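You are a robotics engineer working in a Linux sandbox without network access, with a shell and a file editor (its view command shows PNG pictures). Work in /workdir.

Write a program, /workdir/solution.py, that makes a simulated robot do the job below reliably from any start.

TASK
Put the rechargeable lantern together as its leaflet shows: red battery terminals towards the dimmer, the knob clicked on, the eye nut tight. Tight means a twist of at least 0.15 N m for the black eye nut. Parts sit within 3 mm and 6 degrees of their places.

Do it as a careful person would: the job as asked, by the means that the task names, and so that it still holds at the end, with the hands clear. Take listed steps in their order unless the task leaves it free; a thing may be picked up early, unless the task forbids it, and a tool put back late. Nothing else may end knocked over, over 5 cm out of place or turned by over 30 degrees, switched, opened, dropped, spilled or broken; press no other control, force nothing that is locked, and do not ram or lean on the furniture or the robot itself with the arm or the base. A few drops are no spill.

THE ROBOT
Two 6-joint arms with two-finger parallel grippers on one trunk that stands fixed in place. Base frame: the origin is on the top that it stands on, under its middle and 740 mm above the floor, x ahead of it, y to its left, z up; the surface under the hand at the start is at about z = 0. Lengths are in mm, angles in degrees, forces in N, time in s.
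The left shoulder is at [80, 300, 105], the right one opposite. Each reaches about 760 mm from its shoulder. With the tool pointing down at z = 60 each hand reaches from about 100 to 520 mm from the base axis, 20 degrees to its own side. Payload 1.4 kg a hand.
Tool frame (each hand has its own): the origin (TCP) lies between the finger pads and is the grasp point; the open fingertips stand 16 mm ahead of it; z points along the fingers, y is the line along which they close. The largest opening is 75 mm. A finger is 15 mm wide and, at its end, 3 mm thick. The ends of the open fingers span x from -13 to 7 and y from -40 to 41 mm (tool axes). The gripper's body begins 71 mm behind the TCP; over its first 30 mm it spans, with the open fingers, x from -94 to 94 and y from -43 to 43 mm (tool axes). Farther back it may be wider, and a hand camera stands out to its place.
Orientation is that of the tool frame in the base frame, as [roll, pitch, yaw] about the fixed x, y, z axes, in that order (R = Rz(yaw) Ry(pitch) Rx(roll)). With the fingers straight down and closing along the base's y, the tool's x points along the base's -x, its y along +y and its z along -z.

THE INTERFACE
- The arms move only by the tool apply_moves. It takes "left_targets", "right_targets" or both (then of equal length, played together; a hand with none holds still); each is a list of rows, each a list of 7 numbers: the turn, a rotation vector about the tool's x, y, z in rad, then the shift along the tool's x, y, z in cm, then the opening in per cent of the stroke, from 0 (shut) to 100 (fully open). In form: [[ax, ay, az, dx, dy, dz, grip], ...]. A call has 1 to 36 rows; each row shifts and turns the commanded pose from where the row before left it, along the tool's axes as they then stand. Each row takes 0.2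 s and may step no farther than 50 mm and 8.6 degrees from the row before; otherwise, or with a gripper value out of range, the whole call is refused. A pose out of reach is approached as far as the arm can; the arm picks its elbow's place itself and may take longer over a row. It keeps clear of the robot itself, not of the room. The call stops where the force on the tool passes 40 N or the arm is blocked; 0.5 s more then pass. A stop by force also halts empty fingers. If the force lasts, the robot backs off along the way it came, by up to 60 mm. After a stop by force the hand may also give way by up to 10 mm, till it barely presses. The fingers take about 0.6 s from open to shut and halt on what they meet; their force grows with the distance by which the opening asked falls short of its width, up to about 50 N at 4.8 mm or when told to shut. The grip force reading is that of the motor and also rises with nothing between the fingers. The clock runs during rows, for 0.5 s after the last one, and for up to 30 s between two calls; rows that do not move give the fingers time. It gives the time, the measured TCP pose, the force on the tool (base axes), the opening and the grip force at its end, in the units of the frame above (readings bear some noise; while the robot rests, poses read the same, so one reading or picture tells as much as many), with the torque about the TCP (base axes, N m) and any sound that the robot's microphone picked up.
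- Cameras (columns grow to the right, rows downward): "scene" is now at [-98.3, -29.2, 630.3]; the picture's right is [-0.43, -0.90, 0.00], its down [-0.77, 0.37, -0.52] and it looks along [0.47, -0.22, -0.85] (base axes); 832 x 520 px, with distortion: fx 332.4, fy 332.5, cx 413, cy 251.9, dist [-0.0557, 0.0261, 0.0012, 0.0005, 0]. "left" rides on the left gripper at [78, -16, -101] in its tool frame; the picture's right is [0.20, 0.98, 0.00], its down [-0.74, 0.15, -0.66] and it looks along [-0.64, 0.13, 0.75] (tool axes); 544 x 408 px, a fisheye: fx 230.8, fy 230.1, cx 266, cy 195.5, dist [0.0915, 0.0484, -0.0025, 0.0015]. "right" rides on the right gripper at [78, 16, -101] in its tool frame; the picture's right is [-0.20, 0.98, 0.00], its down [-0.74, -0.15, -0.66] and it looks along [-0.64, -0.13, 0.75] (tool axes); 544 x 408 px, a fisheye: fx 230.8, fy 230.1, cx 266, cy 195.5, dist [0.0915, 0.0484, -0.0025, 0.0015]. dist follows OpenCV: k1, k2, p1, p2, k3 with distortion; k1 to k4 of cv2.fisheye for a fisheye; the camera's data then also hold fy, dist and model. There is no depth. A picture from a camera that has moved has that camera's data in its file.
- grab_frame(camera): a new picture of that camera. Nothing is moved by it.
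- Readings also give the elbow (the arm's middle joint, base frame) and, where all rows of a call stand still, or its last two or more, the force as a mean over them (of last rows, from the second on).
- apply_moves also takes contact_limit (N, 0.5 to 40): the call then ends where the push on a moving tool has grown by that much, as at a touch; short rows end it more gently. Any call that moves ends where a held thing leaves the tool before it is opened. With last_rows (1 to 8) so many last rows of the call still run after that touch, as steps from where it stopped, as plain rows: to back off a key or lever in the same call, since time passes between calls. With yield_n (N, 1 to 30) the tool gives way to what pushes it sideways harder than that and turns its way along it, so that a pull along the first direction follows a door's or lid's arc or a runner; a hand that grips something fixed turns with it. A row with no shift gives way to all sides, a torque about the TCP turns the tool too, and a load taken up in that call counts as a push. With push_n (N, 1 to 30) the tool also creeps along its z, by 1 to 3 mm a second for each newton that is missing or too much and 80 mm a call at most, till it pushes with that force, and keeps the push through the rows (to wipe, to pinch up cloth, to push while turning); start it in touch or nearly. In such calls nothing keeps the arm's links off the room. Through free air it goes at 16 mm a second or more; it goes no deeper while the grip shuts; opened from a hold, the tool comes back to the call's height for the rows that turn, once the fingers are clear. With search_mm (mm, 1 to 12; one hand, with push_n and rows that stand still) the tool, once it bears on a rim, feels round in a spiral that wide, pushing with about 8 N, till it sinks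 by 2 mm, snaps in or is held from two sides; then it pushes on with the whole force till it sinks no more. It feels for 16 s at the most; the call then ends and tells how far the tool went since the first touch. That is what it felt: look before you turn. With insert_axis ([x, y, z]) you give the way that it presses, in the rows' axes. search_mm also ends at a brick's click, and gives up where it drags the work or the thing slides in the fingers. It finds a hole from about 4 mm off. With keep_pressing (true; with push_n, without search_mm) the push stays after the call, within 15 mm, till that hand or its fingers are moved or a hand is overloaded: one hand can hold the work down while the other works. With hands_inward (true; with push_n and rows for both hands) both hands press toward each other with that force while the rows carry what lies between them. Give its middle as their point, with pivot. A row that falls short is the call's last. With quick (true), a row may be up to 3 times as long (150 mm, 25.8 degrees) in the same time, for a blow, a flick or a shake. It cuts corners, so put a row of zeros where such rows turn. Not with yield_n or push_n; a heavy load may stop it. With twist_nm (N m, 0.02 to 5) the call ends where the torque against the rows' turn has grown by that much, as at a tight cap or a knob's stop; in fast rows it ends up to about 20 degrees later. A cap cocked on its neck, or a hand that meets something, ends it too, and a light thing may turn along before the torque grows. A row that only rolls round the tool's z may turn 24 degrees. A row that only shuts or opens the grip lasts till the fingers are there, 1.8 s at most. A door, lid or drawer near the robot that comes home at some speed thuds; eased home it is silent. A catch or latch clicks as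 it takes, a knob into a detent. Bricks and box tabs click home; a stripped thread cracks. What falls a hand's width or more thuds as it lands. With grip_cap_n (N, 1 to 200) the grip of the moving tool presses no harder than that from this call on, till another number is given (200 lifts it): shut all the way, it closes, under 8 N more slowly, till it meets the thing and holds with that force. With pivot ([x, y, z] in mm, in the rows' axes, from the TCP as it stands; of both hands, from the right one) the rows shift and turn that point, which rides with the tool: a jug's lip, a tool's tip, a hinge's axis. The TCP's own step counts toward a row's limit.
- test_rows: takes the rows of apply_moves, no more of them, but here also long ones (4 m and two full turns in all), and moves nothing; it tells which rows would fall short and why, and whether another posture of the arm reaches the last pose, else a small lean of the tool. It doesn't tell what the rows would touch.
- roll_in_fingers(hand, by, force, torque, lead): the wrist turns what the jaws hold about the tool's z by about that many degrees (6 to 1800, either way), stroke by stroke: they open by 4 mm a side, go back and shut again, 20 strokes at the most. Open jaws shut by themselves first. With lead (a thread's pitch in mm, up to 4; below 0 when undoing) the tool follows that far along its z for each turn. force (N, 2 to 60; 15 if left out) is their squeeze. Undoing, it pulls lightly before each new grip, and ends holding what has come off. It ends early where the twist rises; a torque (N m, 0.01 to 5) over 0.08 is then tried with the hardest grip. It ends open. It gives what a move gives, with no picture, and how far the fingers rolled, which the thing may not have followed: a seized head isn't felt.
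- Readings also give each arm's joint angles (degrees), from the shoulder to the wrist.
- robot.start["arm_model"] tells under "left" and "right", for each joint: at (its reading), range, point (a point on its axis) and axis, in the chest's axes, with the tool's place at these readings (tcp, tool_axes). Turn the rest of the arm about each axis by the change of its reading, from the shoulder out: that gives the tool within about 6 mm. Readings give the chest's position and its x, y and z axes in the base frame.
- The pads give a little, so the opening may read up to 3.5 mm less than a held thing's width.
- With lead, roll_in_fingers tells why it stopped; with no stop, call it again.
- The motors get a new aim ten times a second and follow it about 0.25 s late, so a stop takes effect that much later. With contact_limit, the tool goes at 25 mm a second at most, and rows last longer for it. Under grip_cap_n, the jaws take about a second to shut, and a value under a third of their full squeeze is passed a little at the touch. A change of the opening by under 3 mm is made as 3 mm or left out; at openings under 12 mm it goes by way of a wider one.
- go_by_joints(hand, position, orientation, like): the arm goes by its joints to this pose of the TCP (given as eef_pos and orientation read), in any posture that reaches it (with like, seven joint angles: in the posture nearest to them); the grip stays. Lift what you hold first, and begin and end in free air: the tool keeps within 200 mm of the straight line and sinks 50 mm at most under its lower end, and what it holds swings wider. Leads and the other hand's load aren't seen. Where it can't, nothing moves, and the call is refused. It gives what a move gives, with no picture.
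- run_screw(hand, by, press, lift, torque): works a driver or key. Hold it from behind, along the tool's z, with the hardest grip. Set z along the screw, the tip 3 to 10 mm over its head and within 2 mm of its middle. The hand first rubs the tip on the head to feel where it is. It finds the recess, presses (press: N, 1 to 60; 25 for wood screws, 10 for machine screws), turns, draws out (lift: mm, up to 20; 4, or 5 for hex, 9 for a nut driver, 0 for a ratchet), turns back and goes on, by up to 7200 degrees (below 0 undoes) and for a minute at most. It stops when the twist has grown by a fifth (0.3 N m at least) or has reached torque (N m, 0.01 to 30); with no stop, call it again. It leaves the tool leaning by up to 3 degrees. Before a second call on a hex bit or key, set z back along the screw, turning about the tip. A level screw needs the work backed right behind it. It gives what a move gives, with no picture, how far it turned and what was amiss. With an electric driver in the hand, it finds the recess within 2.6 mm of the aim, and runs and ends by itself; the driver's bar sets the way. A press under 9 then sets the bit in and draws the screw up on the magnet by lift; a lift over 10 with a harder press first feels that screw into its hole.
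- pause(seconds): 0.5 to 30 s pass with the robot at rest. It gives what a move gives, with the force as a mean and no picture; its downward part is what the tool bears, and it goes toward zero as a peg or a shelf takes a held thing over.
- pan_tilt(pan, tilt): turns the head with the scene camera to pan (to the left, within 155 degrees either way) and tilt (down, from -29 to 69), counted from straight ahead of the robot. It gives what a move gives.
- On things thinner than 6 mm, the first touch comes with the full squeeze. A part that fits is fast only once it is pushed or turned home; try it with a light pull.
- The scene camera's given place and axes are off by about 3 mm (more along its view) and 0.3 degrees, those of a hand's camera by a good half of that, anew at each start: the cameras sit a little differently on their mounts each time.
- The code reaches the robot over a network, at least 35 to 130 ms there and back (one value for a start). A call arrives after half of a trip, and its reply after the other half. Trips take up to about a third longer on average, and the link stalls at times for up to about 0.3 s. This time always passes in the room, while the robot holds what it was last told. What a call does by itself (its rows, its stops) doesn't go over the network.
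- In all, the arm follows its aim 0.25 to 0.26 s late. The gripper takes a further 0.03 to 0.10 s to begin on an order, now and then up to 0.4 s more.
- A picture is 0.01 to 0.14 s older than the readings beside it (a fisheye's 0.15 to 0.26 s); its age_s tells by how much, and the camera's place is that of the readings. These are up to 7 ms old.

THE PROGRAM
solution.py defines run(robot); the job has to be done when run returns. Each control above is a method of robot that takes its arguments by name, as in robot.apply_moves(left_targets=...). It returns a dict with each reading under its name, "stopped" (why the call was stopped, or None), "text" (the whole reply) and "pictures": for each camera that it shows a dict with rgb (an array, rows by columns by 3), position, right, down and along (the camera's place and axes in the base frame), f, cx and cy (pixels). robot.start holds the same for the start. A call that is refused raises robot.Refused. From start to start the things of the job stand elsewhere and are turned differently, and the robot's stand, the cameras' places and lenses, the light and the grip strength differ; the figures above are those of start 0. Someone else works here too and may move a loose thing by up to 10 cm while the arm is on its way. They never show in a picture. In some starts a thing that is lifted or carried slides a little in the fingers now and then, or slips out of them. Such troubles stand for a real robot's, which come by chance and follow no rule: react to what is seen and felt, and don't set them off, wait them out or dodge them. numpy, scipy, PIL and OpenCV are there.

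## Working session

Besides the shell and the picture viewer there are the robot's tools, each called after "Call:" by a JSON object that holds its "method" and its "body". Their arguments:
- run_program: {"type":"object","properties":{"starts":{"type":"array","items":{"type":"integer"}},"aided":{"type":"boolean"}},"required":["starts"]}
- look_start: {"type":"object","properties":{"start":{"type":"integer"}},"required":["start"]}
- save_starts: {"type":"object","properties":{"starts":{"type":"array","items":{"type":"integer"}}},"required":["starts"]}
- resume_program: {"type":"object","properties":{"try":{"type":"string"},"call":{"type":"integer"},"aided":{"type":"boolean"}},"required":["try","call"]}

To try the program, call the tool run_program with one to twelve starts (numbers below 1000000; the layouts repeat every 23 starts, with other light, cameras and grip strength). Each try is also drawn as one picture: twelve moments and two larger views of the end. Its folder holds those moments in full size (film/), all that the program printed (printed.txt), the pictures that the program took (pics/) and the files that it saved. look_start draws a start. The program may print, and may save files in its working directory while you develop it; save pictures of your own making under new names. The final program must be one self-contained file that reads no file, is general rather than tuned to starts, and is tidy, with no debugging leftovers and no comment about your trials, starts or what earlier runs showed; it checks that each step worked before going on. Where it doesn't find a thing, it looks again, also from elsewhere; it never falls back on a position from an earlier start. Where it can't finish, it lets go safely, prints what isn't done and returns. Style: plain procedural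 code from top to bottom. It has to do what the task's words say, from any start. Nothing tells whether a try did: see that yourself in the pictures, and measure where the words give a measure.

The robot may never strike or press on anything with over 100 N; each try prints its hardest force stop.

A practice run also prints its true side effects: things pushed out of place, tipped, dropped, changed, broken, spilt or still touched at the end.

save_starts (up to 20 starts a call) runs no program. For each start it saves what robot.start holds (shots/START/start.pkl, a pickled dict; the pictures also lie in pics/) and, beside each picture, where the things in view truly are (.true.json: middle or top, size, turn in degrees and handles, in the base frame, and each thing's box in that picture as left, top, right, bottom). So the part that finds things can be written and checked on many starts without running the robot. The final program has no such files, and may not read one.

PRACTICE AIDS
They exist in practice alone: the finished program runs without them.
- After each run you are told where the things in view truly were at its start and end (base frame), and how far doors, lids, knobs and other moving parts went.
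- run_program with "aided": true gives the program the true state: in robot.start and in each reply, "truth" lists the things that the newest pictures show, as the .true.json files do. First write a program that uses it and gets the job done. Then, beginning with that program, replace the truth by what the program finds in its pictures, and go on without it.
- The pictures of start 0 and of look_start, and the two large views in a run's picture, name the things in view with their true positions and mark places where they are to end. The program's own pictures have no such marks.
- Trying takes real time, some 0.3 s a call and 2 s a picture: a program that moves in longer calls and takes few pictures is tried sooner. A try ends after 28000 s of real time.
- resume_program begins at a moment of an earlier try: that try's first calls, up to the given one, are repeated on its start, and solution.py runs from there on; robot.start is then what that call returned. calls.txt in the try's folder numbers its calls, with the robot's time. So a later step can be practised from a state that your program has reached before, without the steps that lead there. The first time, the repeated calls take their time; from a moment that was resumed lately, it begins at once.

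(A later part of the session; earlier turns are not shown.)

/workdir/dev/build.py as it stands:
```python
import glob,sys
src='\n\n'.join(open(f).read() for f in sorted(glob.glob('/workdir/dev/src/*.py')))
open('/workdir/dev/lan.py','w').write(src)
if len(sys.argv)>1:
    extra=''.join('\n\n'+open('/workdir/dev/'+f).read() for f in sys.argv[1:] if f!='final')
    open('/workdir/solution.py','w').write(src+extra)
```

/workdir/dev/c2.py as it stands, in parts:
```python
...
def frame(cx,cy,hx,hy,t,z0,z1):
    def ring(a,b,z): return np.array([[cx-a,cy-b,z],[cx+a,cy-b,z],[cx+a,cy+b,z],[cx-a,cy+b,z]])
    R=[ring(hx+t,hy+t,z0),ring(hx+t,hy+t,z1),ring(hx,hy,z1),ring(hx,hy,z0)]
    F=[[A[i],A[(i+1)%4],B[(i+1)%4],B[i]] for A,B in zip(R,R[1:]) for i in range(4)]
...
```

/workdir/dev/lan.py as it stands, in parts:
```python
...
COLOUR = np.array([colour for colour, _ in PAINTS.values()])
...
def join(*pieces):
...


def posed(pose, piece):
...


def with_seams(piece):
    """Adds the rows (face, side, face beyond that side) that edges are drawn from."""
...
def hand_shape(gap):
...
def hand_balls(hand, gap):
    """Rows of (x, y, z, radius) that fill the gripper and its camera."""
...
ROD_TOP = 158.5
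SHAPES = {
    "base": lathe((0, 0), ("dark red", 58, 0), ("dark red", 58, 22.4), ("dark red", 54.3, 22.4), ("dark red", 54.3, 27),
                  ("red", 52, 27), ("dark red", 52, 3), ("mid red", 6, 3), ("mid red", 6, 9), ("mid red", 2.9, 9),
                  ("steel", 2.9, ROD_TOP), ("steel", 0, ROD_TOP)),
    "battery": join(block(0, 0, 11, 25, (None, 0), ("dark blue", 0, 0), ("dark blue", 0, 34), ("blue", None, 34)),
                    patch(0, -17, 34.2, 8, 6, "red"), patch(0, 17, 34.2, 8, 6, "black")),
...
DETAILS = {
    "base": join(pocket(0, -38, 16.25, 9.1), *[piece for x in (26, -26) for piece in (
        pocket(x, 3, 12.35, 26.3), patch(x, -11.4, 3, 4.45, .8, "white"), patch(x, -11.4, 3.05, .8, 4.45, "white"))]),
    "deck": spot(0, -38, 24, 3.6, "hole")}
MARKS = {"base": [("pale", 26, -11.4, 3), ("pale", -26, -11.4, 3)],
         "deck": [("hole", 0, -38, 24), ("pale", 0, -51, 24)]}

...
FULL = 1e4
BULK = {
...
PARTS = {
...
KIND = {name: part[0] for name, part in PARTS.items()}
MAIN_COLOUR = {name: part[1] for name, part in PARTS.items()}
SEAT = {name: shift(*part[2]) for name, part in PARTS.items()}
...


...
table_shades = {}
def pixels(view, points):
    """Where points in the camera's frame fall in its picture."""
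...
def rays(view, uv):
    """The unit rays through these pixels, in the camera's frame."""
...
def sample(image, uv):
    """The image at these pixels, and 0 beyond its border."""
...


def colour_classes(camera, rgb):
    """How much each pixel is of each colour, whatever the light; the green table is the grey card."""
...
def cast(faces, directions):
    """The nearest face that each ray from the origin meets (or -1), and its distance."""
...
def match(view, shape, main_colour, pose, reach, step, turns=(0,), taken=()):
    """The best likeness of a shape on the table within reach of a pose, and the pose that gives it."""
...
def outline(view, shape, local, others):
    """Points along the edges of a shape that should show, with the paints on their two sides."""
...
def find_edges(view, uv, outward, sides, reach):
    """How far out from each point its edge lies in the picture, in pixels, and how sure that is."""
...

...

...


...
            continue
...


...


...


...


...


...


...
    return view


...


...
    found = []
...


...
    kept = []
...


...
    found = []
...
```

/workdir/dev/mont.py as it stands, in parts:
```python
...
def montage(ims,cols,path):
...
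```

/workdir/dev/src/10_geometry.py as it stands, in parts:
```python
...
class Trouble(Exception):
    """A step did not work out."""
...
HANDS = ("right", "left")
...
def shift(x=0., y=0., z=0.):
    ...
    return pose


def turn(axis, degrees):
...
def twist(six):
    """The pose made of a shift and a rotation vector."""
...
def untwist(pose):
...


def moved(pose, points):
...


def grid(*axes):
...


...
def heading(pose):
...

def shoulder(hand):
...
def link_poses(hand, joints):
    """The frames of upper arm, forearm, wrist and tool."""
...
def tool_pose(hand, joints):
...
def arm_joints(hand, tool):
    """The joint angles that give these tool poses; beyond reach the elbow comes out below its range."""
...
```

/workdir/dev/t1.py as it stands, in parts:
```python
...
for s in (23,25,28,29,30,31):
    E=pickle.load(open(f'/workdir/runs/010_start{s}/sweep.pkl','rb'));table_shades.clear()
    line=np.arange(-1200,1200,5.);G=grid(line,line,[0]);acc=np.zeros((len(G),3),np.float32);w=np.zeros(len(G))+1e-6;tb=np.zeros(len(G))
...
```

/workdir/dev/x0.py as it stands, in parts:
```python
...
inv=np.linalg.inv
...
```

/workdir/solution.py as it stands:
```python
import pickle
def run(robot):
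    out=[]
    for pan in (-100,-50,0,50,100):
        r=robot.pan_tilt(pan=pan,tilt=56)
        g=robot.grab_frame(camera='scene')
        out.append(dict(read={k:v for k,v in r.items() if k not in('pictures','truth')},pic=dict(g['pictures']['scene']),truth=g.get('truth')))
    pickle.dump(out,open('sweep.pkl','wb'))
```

View /workdir/tmp/a.png

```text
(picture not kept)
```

```bash
cd /workdir/dev/src; python3 - <<'E'
import re
s=open('10_geometry.py').read()
s=s[:s.index('\n\ndef camera_mount')]
open('10_geometry.py','w').write(s)
s=open('20_shapes.py').read()
s=s[:s.index('# Per part: its kind')]+'''# The room a kind takes up, as upright solids: (half x, half y, rounding, wall thickness, height).
FULL = 1e4
BULK = {
    "base": [(0, 0, 58, 6, 27), (0, 0, 52, FULL, 13), (0, 0, 3, FULL, ROD_TOP)],
    "battery": [(11, 25, 0, FULL, 35)],
    "dimmer": [(15, 8, 0, FULL, 25), (0, 0, 7, FULL, 34), (0, 0, 3, FULL, 54)],
    "deck": [(0, 0, 58, FULL, 24), (0, 0, 27.6, 2, 27), (0, 0, 13.5, FULL, 35)],
    "knob": [(0, 0, 8.5, FULL, 15)],
    "reflector": [(0, 0, 22, FULL, 13)],
    "column": [(0, 0, 12, FULL, 64)],
    "globe": [(0, 0, 25, FULL, 84)],
    "hood": [(0, 0, 40, FULL, 9), (0, 0, 26, FULL, 14), (0, 0, 14, FULL, 27)],
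    "nut": [(0, 0, 14, FULL, 15), (0, 0, 10, FULL, 31)]}
# The parts in the leaflet's order: kind, main colour and seat on the base.  The dimmer sits towards -y,
# and so does a battery's red terminal.
PARTS = {
    "base": ("base", "red", (0, 0, 0)),
    "first battery": ("battery", "blue", (26, 3, 3)),
    "second battery": ("battery", "blue", (-26, 3, 3)),
    "dimmer": ("dimmer", "black", (0, -38, 3)),
    "deck": ("deck", "red", (0, 0, 22)),
    "knob": ("knob", "yellow", (0, -38, 47)),
    "reflector": ("reflector", "steel", (0, 0, 46)),
    "column": ("column", "white", (0, 0, 57)),
    "globe": ("globe", "glass", (0, 0, 46)),
    "hood": ("hood", "red", (0, 0, 125)),
    "nut": ("nut", "black", (0, 0, 152))}
KIND = {name: part[0] for name, part in PARTS.items()}
MAIN_COLOUR = {name: part[1] for name, part in PARTS.items()}
SEAT = {name: shift(*part[2]) for name, part in PARTS.items()}
RADIUS = {name: np.hypot(*BULK[kind][0][:2]) + BULK[kind][0][2] for name, kind in KIND.items()}
HEIGHT = {name: max(solid[4] for solid in BULK[kind]) for name, kind in KIND.items()}
PLAIN = {kind: with_seams(shape) for kind, shape in SHAPES.items()}
DETAILED = {kind: with_seams(join(SHAPES[kind], detail)) for kind, detail in DETAILS.items()}
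'''
open('20_shapes.py','w').write(s)
E
cat > 40_estimate.py <<'E'
# ---------------------------------------------------------------- where the parts and the hands truly are

# One Kalman filter holds each part's pose error and each arm's errors: six steady joint offsets,
# six that change with the posture, and the camera's place on the hand.
SLOTS = {hand: np.arange(18) + 18 * index for index, hand in enumerate(HANDS)}
SLOTS.update({name: np.arange(6) + 36 + 6 * index for index, name in enumerate(PARTS)})
UNKNOWNS = 36 + 6 * len(PARTS)
POSTURE_SPREAD = .2
ARM_SPREAD = np.r_[[2.] * 6, [POSTURE_SPREAD] * 6, [1.8] * 3, [.25] * 3]

covariance = np.zeros((UNKNOWNS, UNKNOWNS))
arms = {}    # per hand: read joints, finger gap, errors, camera mount, command
things = {}  # per part: what it is on (a hand, the base, or None for the table), its pose on that, if its turn is known


def located(name, change=np.zeros(UNKNOWNS)):
    """The pose of a part, or of a hand as its camera has it, with the unknowns changed by so much."""
    own = change[..., SLOTS[name]]
    if name in HANDS:
        errors = arms[name]["errors"] + own
        return tool_pose(name, arms[name]["joints"] + errors[..., :6] + errors[..., 6:12]) @ twist(errors[..., 12:])
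    pose, parent = things[name]["pose"] @ twist(own), things[name]["on"]
    return located(parent, change) @ pose if parent else pose


def offsets(hand):
    return arms[hand]["errors"][:6] + arms[hand]["errors"][6:12]


def true_joints(hand):
    return arms[hand]["joints"] + offsets(hand)


def true_tool(hand):
    return tool_pose(hand, true_joints(hand))


def note_joints(hand, tool):
    """Takes a new reading; the offsets that depend on the posture fade as the arm travels."""
    joints, slots = arm_joints(hand, tool), SLOTS[hand][6:12]
    kept = np.exp(-max(0, abs(joints - arms[hand]["joints"]).max() - .1) / 60)
    arms[hand]["joints"] = joints
    arms[hand]["errors"][6:12] *= kept
    covariance[slots] *= kept
    covariance[:, slots] *= kept
    covariance[slots, slots] += POSTURE_SPREAD ** 2 * (1 - kept ** 2)


def doubt(name, spread):
    covariance[SLOTS[name], SLOTS[name]] += np.square(spread)


def assume(name, parent, pose, spread):
    """Starts a part's estimate anew."""
    things[name] = {"turn known": False, **things.get(name, {}), "on": parent, "pose": pose}
    covariance[SLOTS[name]] = covariance[:, SLOTS[name]] = 0
    doubt(name, spread)


def assume_on_table(name, pose, spread, turn_spread):
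    up = abs(pose[Z, :3])
    assume(name, None, pose, np.r_[spread * (1 - up) + .1, turn_spread * up + .1])


def parts_on(parent):
    return [name for name, thing in things.items() if thing["on"] == parent]


def shape_of(name):
    return DETAILED[KIND[name]] if KIND[name] in DETAILED and things[name]["turn known"] else PLAIN[KIND[name]]


def whole_shape(name):
    return join(PLAIN[KIND[name]], *[posed(things[part]["pose"], PLAIN[KIND[part]]) for part in parts_on(name)])


def middle(name):
    return moved(located(name), np.array([[0, 0, min(HEIGHT[name], 60) / 2]]))[0]


def camera_pose(picture):
    return np.r_[np.c_[picture["right"], picture["down"], picture["along"], picture["position"]], [[0, 0, 0, 1]]]


def hand_view(hand, picture):
    """A hand camera's picture with its colour classes, and where neither fingers nor load hide the scene."""
    mount = arms[hand]["mount"]
    note_joints(hand, camera_pose(picture) @ inv(mount))
    view = {**picture, **colour_classes(hand, picture["rgb"]), "camera": hand, "pose": located(hand) @ mount}
    view["hand"] = posed(inv(view["pose"]) @ true_tool(hand), hand_shape(arms[hand]["gap"]))
    load = [posed(inv(view["pose"]) @ located(name), whole_shape(name)) for name in parts_on(hand)]
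    height, width = view["rgb"].shape[:2]
    lattice = grid(np.arange(height // 4) * 4 + 1.5, np.arange(width // 4) * 4 + 1.5)[:, ::-1]
    clear = cast(join(view["hand"], *load)[0], rays(view, lattice))[0] < 0
    view["clear"] = cv2.resize(np.float32(clear).reshape(height // 4, -1), (width, height))
    return view


def neighbours(view, name):
    """The shapes, in the camera's frame, that may hide a part or show behind it."""
    def cone(part):
        centre = moved(inv(view["pose"]) @ located(part), np.array([[0, 0, HEIGHT[part] / 2]]))[0]
        return centre / norm(centre), np.arcsin(min(1, np.hypot(RADIUS[part], HEIGHT[part] / 2) / norm(centre)))

    axis, width = cone(name)
    near = [part for part in things if part != name and np.arccos(min(1, cone(part)[0] @ axis)) < width + cone(part)[1]]
    return [view["hand"]] + [posed(inv(view["pose"]) @ located(part), PLAIN[KIND[part]]) for part in near]


def expected(view, name, change):
    """A part's pose in the camera's frame, how that follows the unknowns, and its covariance."""
    changes = change + np.r_[np.zeros((1, UNKNOWNS)), 1e-3 * np.eye(UNKNOWNS)]
    local = inv(located(view["camera"], changes) @ arms[view["camera"]]["mount"]) @ located(name, changes)
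    slope = untwist(inv(local[0]) @ local[1:]).T / 1e-3
    ray = inv(local[0])[:3, 3]
    size = max(RADIUS[name], HEIGHT[name] / 2)
    shape_error = block_diag(np.eye(3) * (.1 + norm(ray) / 1500) ** 2 + np.outer(ray, ray) * (.15 / size) ** 2,
                             np.eye(3) * (.1 + 12 / size) ** 2)
    return local[0], slope, slope @ covariance @ slope.T + shape_error


def fit(view, name, guess, reach):
    """Draws a part's edges onto the picture's, from a guess in the camera's frame; None if too few show."""
    shape, others = shape_of(name), neighbours(view, name)
    local, change, bias = guess, np.zeros(UNKNOWNS), 0
    nudges = twist(1e-3 * np.eye(6))
    for reach in np.geomspace(reach, 1.5, 3 + int(reach / 2.5)):
        pose, slope, spread = expected(view, name, change)
        ahead = slope @ change + untwist(inv(pose) @ local)
        points, outward, sides, rim = outline(view, shape, local, others)
        if len(points) < 12:
            return None
        uv = pixels(view, moved(local, points))
        off, sure = find_edges(view, uv, outward, sides, reach)
        rows = np.c_[((pixels(view, moved(local @ nudges, points)) - uv) * outward).sum(2).T / 1e-3, rim]
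        prior, step = block_diag(inv(spread), 1 / .25 ** 2), np.r_[np.zeros(6), bias]
        for width in np.geomspace(reach, max(.5, reach / 3), 6):
            weight = sure / (1 + ((off - rows @ step) / width) ** 2) ** 2 / max(.6, width / 2) ** 2
            knowledge = rows.T @ (rows * weight[:, None]) + prior
            step = np.linalg.solve(knowledge, rows.T @ (off * weight) - prior @ np.r_[ahead, 0])
        local, bias, ahead = local @ twist(step[:6]), step[6], ahead + step[:6]
        gain = covariance @ slope.T @ inv(spread)
        change = gain @ ahead
    plain = COLOUR[sides[0]] != COLOUR[sides[1]]
    agrees = (abs(off - rows @ step) < 1) & (sure > .25)
    return {"local": local, "change": change, "learnt": gain @ (spread - inv(knowledge)[:6, :6]) @ gain.T,
            "surprise": ahead @ inv(spread) @ ahead, "quality": (agrees & plain).sum() / (plain.sum() + 6)}


def accept(view, result):
    covariance[:] -= (result["learnt"] + result["learnt"].T) / 2
    for hand in HANDS:
        arms[hand]["errors"] += result["change"][SLOTS[hand]]
    for name, thing in things.items():
        thing["pose"] = thing["pose"] @ twist(result["change"][SLOTS[name]])
    view["pose"] = located(view["camera"]) @ arms[view["camera"]]["mount"]


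def marked_turn(view, name, local):
    """By how much a round part must turn for its marks to lie where they show, or None."""
    turns, score = np.arange(-180, 180, 1.5), 0
    for colour, *place in MARKS[KIND[name]]:
        uv = pixels(view, moved(local @ turn(Z, turns), place + grid([-2, 0, 2], [-2, 0, 2], [0])))
        score = score + (sample(view[colour], uv) * sample(view["clear"], uv)).mean(1) ** .5
    best = score.argmax()
    rival = score[abs((turns - turns[best] + 180) % 360 - 180) > 20].max()
    return turns[best] if score[best] > max(.9, rival + .2) else None


def taken_places(name):
    return [(located(part)[:3, 3], .8 * RADIUS[part]) for part in parts_on(None) if part != name and "seen" in things[part]]


def sight(view, name, far=False):
    """Finds a part on the table in a hand's picture, near its expected place or far round it."""
    local, _, spread = expected(view, name, np.zeros(UNKNOWNS))
    reach = 130 if far else 4 + 3 * np.sqrt(np.trace(spread[:3, :3]))
    boxy = KIND[name] in ("battery", "dimmer")
    turns = (0,) if not boxy else np.arange(0, 360, 20) if far or not things[name]["turn known"] else (-8, 0, 8)
    step = max(1.5, min(RADIUS[name] / 5, reach / 3), reach / 28)
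    score, pose = match(view, whole_shape(name), MAIN_COLOUR[name], located(name), reach, step, turns, taken_places(name))
    if score < .3:
        return False
    guess, before = inv(view["pose"]) @ pose, (dict(things[name]), covariance.copy())
    pixel_reach = np.clip(3 + np.radians(np.sqrt(np.trace(spread[3:, 3:]))) * HEIGHT[name] * view["f"] / norm(local[:3, 3]), 4, 16)
    if far or boxy and not things[name]["turn known"]:
        assume_on_table(name, pose, 15, 10)
        things[name]["turn known"] = boxy
    result = fit(view, name, guess, pixel_reach)
    if result and result["surprise"] > 30:
        assume_on_table(name, pose, 15, 10)
        result = fit(view, name, guess, pixel_reach)
    if result and KIND[name] in MARKS and not parts_on(name):
        degrees = marked_turn(view, name, result["local"])
        if degrees is not None and (abs(degrees) > 4 or not things[name]["turn known"]):
            assume_on_table(name, things[name]["pose"] @ turn(Z, degrees), 4 + norm((pose - located(name))[:3, 3]), 5)
            things[name]["turn known"] = True
            result = fit(view, name, result["local"] @ turn(Z, degrees), 3)
    if not result or result["quality"] < .5 or result["surprise"] > 40:
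        things[name], covariance[:] = before
        return False
    accept(view, result)
    things[name]["seen"] = True
    return True


def refine(view, name, reach=4):
    """Fits a part that is held or already in place, from where it is expected."""
    result = fit(view, name, inv(view["pose"]) @ located(name), reach)
    if not result or result["quality"] < .45 or result["surprise"] > 30:
        return False
    accept(view, result)
    return True


def in_view(view, name):
    centre = moved(inv(view["pose"]), middle(name)[None])
    return norm(centre) < 360 and centre[0, Z] > .55 * norm(centre) and sample(view["clear"], pixels(view, centre))[0] > .5
E
cat > 50_room.py <<'E'
# ---------------------------------------------------------------- the room and how near an arm comes to it

# A solid stands upright: (x, y, heading, half x, half y, rounding, wall thickness, height, rise of its top along y).
ROBOT_SOLIDS = [(-75, 0, 0, 0, 0, 30, FULL, 700, 0), (-75, 0, 0, 0, 0, 56, FULL, 30, 0),
                (60, 300, 0, 38, 102, 0, FULL, 22, 0), (60, -300, 0, 38, 102, 0, FULL, 22, 0),
                (66, 300, 0, 0, 0, 58, FULL, 150, 0), (66, -300, 0, 0, 0, 58, FULL, 150, 0)]
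LINK_BALLS = [np.array([(0, 0, z, r) for z, r in ((60, 42), (115, 42), (170, 45), (220, 50), (264, 55))], float),
              np.array([(x, 0, z, r) for x, z, r in ((-45, 45, 50), (-60, 100, 40), (-60, 150, 38), (-60, 200, 38))], float),
              np.array([(0, 0, 0, 42), (0, 0, 74, 38)], float)]
ARM_BALLS = sum(len(balls) for balls in LINK_BALLS)

room = {}  # the table's pose and half sizes, the leaflets' poses, the wall and leaflets as solids, and unknown things


def part_solids(name, pose):
    if pose[Z, Z] > .9:
        return [(*pose[:2, 3], heading(pose), *bulk[:4], pose[Z, 3] + bulk[4], 0) for bulk in BULK[KIND[name]]]
    corners = moved(pose, SHAPES[KIND[name]][0].reshape(-1, 3))
    centre, size, angle = cv2.minAreaRect(np.float32(corners[:, :2]))
    return [(*centre, angle, size[0] / 2, size[1] / 2, 0, FULL, corners[:, Z].max(), 0)]


def obstacles(*but):
    """The solids of the room and of all the parts that are neither held nor named."""
    standing = parts_on(None) + (parts_on("base") if "base" in parts_on(None) else [])
    parts = [solid for name in standing if name not in but for solid in part_solids(name, located(name))]
    return ROBOT_SOLIDS + room["fixed"] + room["clutter"] + parts


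def distance(points, solids):
    """How far each point is from the nearest of the solids."""
    nearest, points = np.full(points.shape[:-1], 1e3, np.float32), np.float32(points)
    low, high = points.reshape(-1, 3).min(0) - 60, points.reshape(-1, 3).max(0) + 60
    for x, y, angle, half_x, half_y, rounding, wall, height, rise in np.array(solids, float).tolist():
        size = np.hypot(half_x, half_y) + rounding
        if x + size < low[X] or x - size > high[X] or y + size < low[Y] or y - size > high[Y]:
            continue
        cos, sin = float(np.cos(np.radians(angle))), float(np.sin(np.radians(angle)))
        dx, dy = points[..., X] - x, points[..., Y] - y
        along = dy * cos - dx * sin
        a, b = abs(dx * cos + dy * sin) - half_x, abs(along) - half_y
        side = np.sqrt(np.maximum(a, 0) ** 2 + np.maximum(b, 0) ** 2) + np.minimum(np.maximum(a, b), 0) - rounding
        side = np.maximum(side, -side - wall)
        above = (points[..., Z] - height - rise * along) / (1 + rise * rise) ** .5
        outside = np.sqrt(np.maximum(side, 0) ** 2 + np.maximum(above, 0) ** 2)
        nearest = np.minimum(nearest, outside + np.minimum(np.maximum(side, above), 0))
    return nearest


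def body_balls(hand, joints, gap, load=np.zeros((0, 4))):
    """The centres and radii of the balls that fill an arm: first its links, then its hand and load."""
    sets = LINK_BALLS + [np.r_[hand_balls(hand, gap), load]]
    centres = [moved(pose, balls[:, :3]) for pose, balls in zip(link_poses(hand, joints), sets)]
    return np.concatenate(centres, -2), np.concatenate(sets)[:, 3]


def load_balls(name, grip):
    """Balls that fill a part held at this pose in the tool's frame."""
    half_x, half_y, rounding = BULK[KIND[name]][0][:3]
    radius = min(12, max(rounding, min(half_x, half_y)))
    angle = np.radians(np.arange(0, 360, 30 if rounding > 30 else 90) + 45)
    ring = np.c_[np.cos(angle), np.sin(angle)]
    ring = np.sign(ring) * (np.array([half_x, half_y]) - radius * .7) if half_x else ring * (rounding - radius)
    heights = np.arange(radius * .8, max(BULK[KIND[name]][0][4] - radius / 2, radius), 1.5 * radius)
    centres = moved(grip, np.array([(*place, z) for place in ring for z in heights]))
    return np.c_[centres, np.full(len(centres), radius)]


def other_hand(hand):
    return HANDS[1 - HANDS.index(hand)]


def arm_solids(hand):
    """An idle arm as upright solids that the other one must keep out of."""
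    centres, radii = body_balls(hand, true_joints(hand), arms[hand]["gap"])
    return [(x, y, 0, 0, 0, r + 15, FULL, z + r, 0) for (x, y, z), r in zip(centres, radii) if r > 14]


def clearance(hand, joints, gap, solids, load=np.zeros((0, 4))):
    """How near these postures come to the solids or to the arm itself, and how low the hand gets."""
    centres, radii = body_balls(hand, joints, gap, load)
    near = (distance(centres[..., 3:, :], solids) - radii[3:]).min(-1)
    bulky = ARM_BALLS + np.flatnonzero(radii[ARM_BALLS:] > 11.5)
    apart = norm(centres[..., bulky, None, :] - centres[..., None, :8, :], axis=-1) - radii[bulky, None] - radii[:8]
    return np.minimum(near, apart.min((-1, -2))), (centres[..., Z] - radii)[..., ARM_BALLS:].min(-1)


def table_margin(points):
    return (room["half"] - abs(moved(inv(room["table"]), points)[..., :2])).min(-1)
E
cat > 55_survey.py <<'E'
# ---------------------------------------------------------------- the head camera's survey

CELL = 5.
CELLS = grid(np.arange(-1100, 1100, CELL), np.arange(-1100, 1100, CELL), [0])


def cover(view, corners, grow=0):
    """Marks the part of a picture that these points span as hidden."""
    local = moved(inv(view["pose"]), corners)
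    if (local[:, Z] > 20).sum() > 2:
        hull = cv2.convexHull(np.int32(pixels(view, local[local[:, Z] > 20]).clip(-3000, 3000)))
        cv2.fillConvexPoly(view["clear"], hull, 0)
        cv2.polylines(view["clear"], [hull], True, 0, 1 + grow)


def scene_view(picture):
    """A head camera's picture with its colour classes, and where the robot does not hide the table."""
    view = {**picture, **colour_classes("scene", picture["rgb"]), "camera": "scene", "pose": camera_pose(picture)}
    view["clear"] = np.ones(view["rgb"].shape[:2], np.float32)
    ball = grid(*[[-1, -.4, .4, 1]] * 3)
    ball /= norm(ball, axis=1, keepdims=True)
    for hand in HANDS:
        centres, radii = body_balls(hand, true_joints(hand), arms[hand]["gap"])
        radii = radii + np.where(np.arange(len(radii)) < ARM_BALLS, 6, 12)
        for index, (centre, radius) in enumerate(zip(centres, radii)):
            before = centres[index - 1] if 0 < index < ARM_BALLS else centre if index else shoulder(hand) - [0, 0, 70]
            cover(view, np.r_[centre + radius * ball, before + radius * ball])
    for x, y, _, half_x, half_y, rounding, _, height, _ in ROBOT_SOLIDS:
        cover(view, grid([x - half_x, x + half_x], [y - half_y, y + half_y], [0, min(height, 500)]).repeat(64, 0)
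              + np.tile(ball * [rounding, rounding, 0], (8, 1)), 2)
    return view


def table_map(views):
    """For each cell of the table's plane, the most that it looked like table, or -1 if it did not show."""
    best = np.full(len(CELLS), -1.)
    for view in views:
        local = moved(inv(view["pose"]), CELLS)
        uv = pixels(view, local)
        shown = (sample(view["clear"], uv) > .9) & (local[:, Z] > 100)
        best = np.maximum(best, np.where(shown, sample(view["table"], uv), -1))
    return best.reshape(-1, int(len(CELLS) ** .5))


def blobs(mask, least):
    count, labels, stats, _ = cv2.connectedComponentsWithStats(np.uint8(mask))
    return [np.argwhere(labels == index) for index in range(1, count) if stats[index, cv2.CC_STAT_AREA] >= least]


def find_room(views):
    """The table, the leaflets that stand along one of its long sides, and the wall behind them."""
    bare = cv2.morphologyEx(np.uint8(table_map(views) > .9), cv2.MORPH_OPEN, np.ones((3, 3)))
    patches = blobs(bare, 500)
    if not patches:
        raise Trouble("the table does not show")
    centre, size, angle = cv2.minAreaRect(np.float32(np.concatenate(patches) * CELL + CELLS[0, :2]))
    table = shift(*centre) @ turn(Z, angle + 90 * (size[1] > size[0]))
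    if table[X, Y] < 0:
        table = table @ turn(Z, 180)
    half = np.array([max(size), min(size)]) / 2
    found = []
    for along in np.arange(-half[X] + 200, half[X] - 100, 200):
        pose = table @ shift(along, half[Y] - 140)
        view = max(views, key=lambda view: view["pose"][:3, Z] @ (pose[:3, 3] - view["pose"][:3, 3]))
        found.append(match(view, SHAPES["leaflet"], "paper", pose, 130, 16, (-5, 0, 5)))
    leaflets = []
    for score, pose in sorted(found, key=lambda find: -find[0]):
        if score > .3 and all(norm((pose - other)[:2, 3]) > 400 for other in leaflets):
            leaflets.append(pose)
    fixed = [(*(table @ shift(y=half[Y] + 500))[:2, 3], heading(table), 3000, 500, 0, FULL, 2000, 0)]
    for pose in leaflets:
        fixed.append((*(pose @ shift(y=-29))[:2, 3], heading(pose), 215, 70, 0, FULL, 138, 265 / 134))
        fixed.append((*(pose @ shift(y=70))[:2, 3], heading(pose), 215, 32, 0, FULL, 270, 0))
    room.update(table=table, half=half, leaflets=leaflets, fixed=fixed, clutter=[])


def seeds(view, name):
    """Places on the table where the picture has a patch of a part's colour."""
    height = min(HEIGHT[name], 50) / 2
    size = max(1.2, min(RADIUS[name], 25) * view["f"] / 1700)
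    strength = cv2.GaussianBlur(view[MAIN_COLOUR[name]] * view["clear"], (0, 0), size)
    if RADIUS[name] < 30:
        strength = strength - cv2.GaussianBlur(view[MAIN_COLOUR[name]], (0, 0), 4 * size)
    peaks = np.argwhere((strength > .2) & (strength >= cv2.dilate(strength, np.ones((int(4 * size) | 1,) * 2))))
    directions = rays(view, peaks[:, ::-1].astype(float)) @ view["pose"][:3, :3].T
    places = view["pose"][:3, 3] + directions * (height - view["pose"][Z, 3]) / np.minimum(directions[:, Z:], -.01)
    reach = np.min([norm(places - shoulder(hand), axis=1) for hand in HANDS], 0)
    kept = []
    for index in np.argsort(-strength[tuple(peaks.T)]):
        place = places[index] * [1, 1, 0]
        if reach[index] < 800 and table_margin(place[None])[0] > 0 and distance(place, room["fixed"]) > 0:
            if all(norm(place - other) > max(20, .7 * RADIUS[name]) for other in kept):
                kept.append(place)
    return kept[:12]


def candidates(view, names):
    """Rows of (likeness, kind, pose) for all that may be one of these parts, standing upright."""
    found = []
    for kind, name in {KIND[name]: name for name in names}.items():
        for place in seeds(view, name):
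            turns = {"battery": np.arange(0, 360, 30), "dimmer": np.arange(0, 180, 30)}.get(kind, (0,))
            reach, step = 10 + .6 * max(RADIUS[name], HEIGHT[name] / 4), 2 + RADIUS[name] / 12
            score, pose = match(view, SHAPES[kind], MAIN_COLOUR[name], shift(*place), reach, step, turns)
            if score > .25:
                found.append((score, kind, pose))
    return found
E
cd ..; python3 build.py; cat > util.py <<'E'
import lan as L, pickle, json, glob, numpy as np, cv2, time
from lan import *
from mont import montage,label,crop
np.set_printoptions(precision=2,suppress=True,linewidth=170)
TRUE={'lantern base':'base','blue battery':'battery','dimmer switch':'dimmer','lantern deck':'deck','reflector ring':'reflector','lamp column':'column','clear globe':'globe','lantern hood':'hood','black eye nut':'nut','yellow dimmer knob':'knob','lantern leaflet':'leaflet'}
def read_tool(r,h):
    T=shift(*r[h+'_eef_pos']);T[:3,:3]=Rotation.from_euler('xyz',r[h+'_orientation'],degrees=True).as_matrix();return T
def fake_init(r):
    table_shades.clear();things.clear();covariance[:]=0;room.clear()
    for h in HANDS:
        arms[h]=dict(joints=arm_joints(h,read_tool(r,h)),gap=r[h+'_finger_gap'],errors=np.zeros(18));doubt(h,ARM_SPREAD)
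        if 'pictures' in r: arms[h]['mount']=inv(read_tool(r,h))@camera_pose(r['pictures'][h])
def layout(s):
    d={}
    for f in glob.glob(f'/workdir/shots/{s%23}/pics/*.true.json'):
        for t in json.load(open(f))['things']:
            if t['name'] in TRUE: d[t['name'],tuple(t['centre'])]=t
    return [(TRUE[t['name']],shift(*t['centre'][:2])@turn(Z,t['yaw'])) for t in d.values()]
def draw(im,view,shape,pose,col=(255,255,0)):
    uv=pixels(view,moved(inv(view['pose'])@pose,shape[0].reshape(-1,3)))
    cv2.polylines(im,[cv2.convexHull(np.int32(uv.clip(-2000,2000)))],True,col,1)
E
cat > t2.py <<'E'
from util import *
import sys
ims=[]
for s in map(int,sys.argv[1:]):
    E=pickle.load(open(f'/workdir/runs/010_start{s}/sweep.pkl','rb'));fake_init(E[0]['read']);t0=time.time()
    V=[scene_view(e['pic']) for e in (E[2],E[1],E[3])];t1=time.time();find_room(V);t2=time.time()
    tr=layout(s);print(s,'table',heading(room['table']).round(),room['half'].round(),[(p[:2,3].round(),heading(p).round()) for p in room['leaflets']],[(p[:2,3],heading(p).round()) for k,p in tr if k=='leaflet'])
    C=[]
    for v in V:
        for p in room['leaflets']: cover(v,moved(p,SHAPES['leaflet'][0].reshape(-1,3)))
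        C+=candidates(v,PARTS)
    print('  t',round(t1-t0,1),round(t2-t1,1),round(time.time()-t2,1))
    out=[]
    for kind in SHAPES:
        if kind=='leaflet':continue
        tp=[p for k,p in tr if k==kind];c=[(sc,p) for sc,k,p in C if k==kind]
        good=[max([(round(float(sc),2),int(norm((p-q)[:2,3]))) for sc,p in c if norm((p-q)[:2,3])<15],default=None) for q in tp]
        bad=max([(round(float(sc),2),min(tr,key=lambda t:norm((p-t[1])[:2,3]))[0] if min(norm((p-t[1])[:2,3]) for t in tr)<50 else p[:2,3].astype(int).tolist().__str__()) for sc,p in c if all(norm((p-q)[:2,3])>=15 for q in tp)],default='')
        out.append(f'{kind}{good}{bad}')
    print('  ',' '.join(out).replace("'",""))
    for v in V[:2]:
        im=(v['rgb']*(.55+.45*v['clear'][...,None])).astype(np.uint8)
        for p in room['leaflets']: draw(im,v,SHAPES['leaflet'],p)
        ims.append(im)
montage(ims[:4],2,'/workdir/tmp/a.png')
E
python3 t2.py 23 30
```

```text
23 table -58.0 [1085.  414.] [(array([-54., 947.]), np.float64(-65.0)), (array([589., -25.]), np.float64(-60.0)), (array([ 934., -413.]), np.float64(-50.0))] [(array([571., -26.]), np.float64(-59.0))]
  t 0.2 0.2 2.0
   base[(0.85, 3)](0.8, deck) battery[(0.67, 3), (0.7, 4)] dimmer[None](0.57, nut) deck[(0.99, 4)](0.96, base) knob[(0.87, 6)](0.46, [-331, 673]) reflector[(0.88, 4)](0.83, [-120, 648]) column[(0.26, 10)](0.48, [-15, 683]) globe[(0.84, 8)](0.57, [70, 750]) hood[(0.94, 4)](0.5, base) nut[(0.76, 7)](0.45, [-74, 587])
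30 table -90.0 [788. 410.] [(array([605., 223.]), np.float64(-93.0)), (array([557., 983.]), np.float64(-99.0))] [(array([619., 135.]), np.float64(-90.0))]
  t 0.2 0.1 1.8
   base[(0.84, 6)](0.85, deck) battery[(0.7, 5), (0.7, 3)] dimmer[(0.34, 4)](0.41, nut) deck[(0.97, 5)](0.96, base) knob[] reflector[(0.91, 5)](0.45, nut) column[(0.83, 4)](0.53, [524, -59]) globe[(0.82, 3)](0.52, globe) hood[(0.98, 3)](0.63, deck) nut[(0.45, 4)](0.41, dimmer)
```

View /workdir/tmp/a.png

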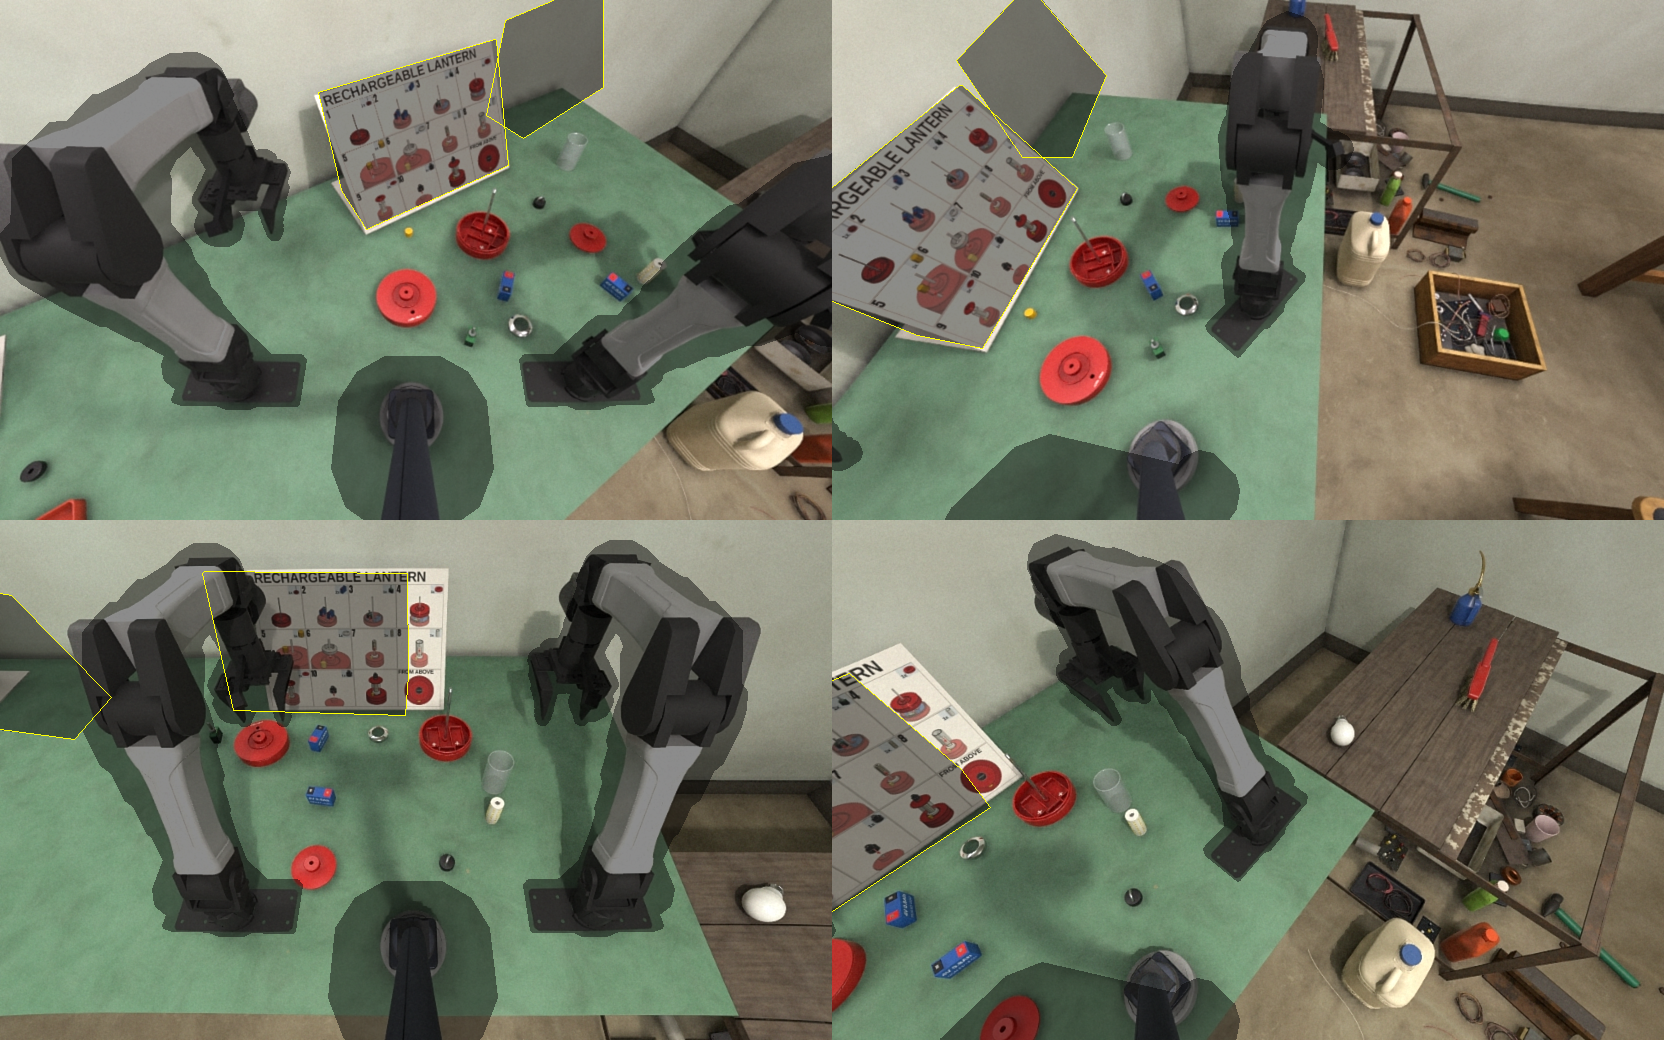

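```bash
cd /workdir/dev; cat > /tmp/p.py <<'E'
import sys; sys.path.insert(0,'/workdir/dev')
from util import *
E=pickle.load(open(f'/workdir/runs/010_start23/sweep.pkl','rb'))
for e in E: print(np.array(e['pic']['position']))
def plane(p,a,b):
    C=camera_pose(p);d=rays(p,np.array([a,b],float))@C[:3,:3].T;n=np.cross(*d);n/=norm(n);return n,n@C[:3,3],C[:3,3]-d[0]*C[2,3]/d[0,2]
n,d,f=plane(E[1]['pic'],(331,455),(360,519));print('foot',f)
for z in (0,200,400,600): print(z,(d-n[2]*z)/n[0])
E
python3 /tmp/p.py
```

```text
[-172.4  -69.9  633.2]
[-114.3  -54.3  633.3]
[-89.1  -0.1 633.3]
[-114.3   54.3  633.3]
[-172.2   69.9  633.3]
foot [8.9 2.8 0. ]
0 17.898435078348324
200 -79.08275992535717
400 -176.06395492906267
600 -273.04514993276814
```

```bash
cd /workdir/dev; cat > /tmp/p.py <<'E'
import sys; sys.path.insert(0,'/workdir/dev')
from util import *
E=pickle.load(open(f'/workdir/runs/010_start23/sweep.pkl','rb'));ims=[]
for e in (E[0],E[1],E[2]):
    p=e['pic'];im=p['rgb'].copy();C=camera_pose(p)
    for x1,col in ((-100,(255,0,0)),(-160,(255,255,0)),(-220,(0,255,255))):
        for t in np.linspace(0,.8,9):
            uv=pixels(p,moved(inv(C),np.array([[x1*t,0,500*t]])))[0];cv2.circle(im,tuple(np.int32(uv)),2,col,-1)
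    a=np.linspace(0,6.28,30)
    for uv in pixels(p,moved(inv(C),np.c_[55*np.cos(a),55*np.sin(a),a*0])): cv2.circle(im,tuple(np.int32(uv)),1,(255,0,255),-1)
    ims.append(cv2.resize(im[320:,230:530],None,fx=2,fy=2))
montage(ims,3,'/workdir/tmp/a.png')
E
python3 /tmp/p.py
```

```text
(no output)
```

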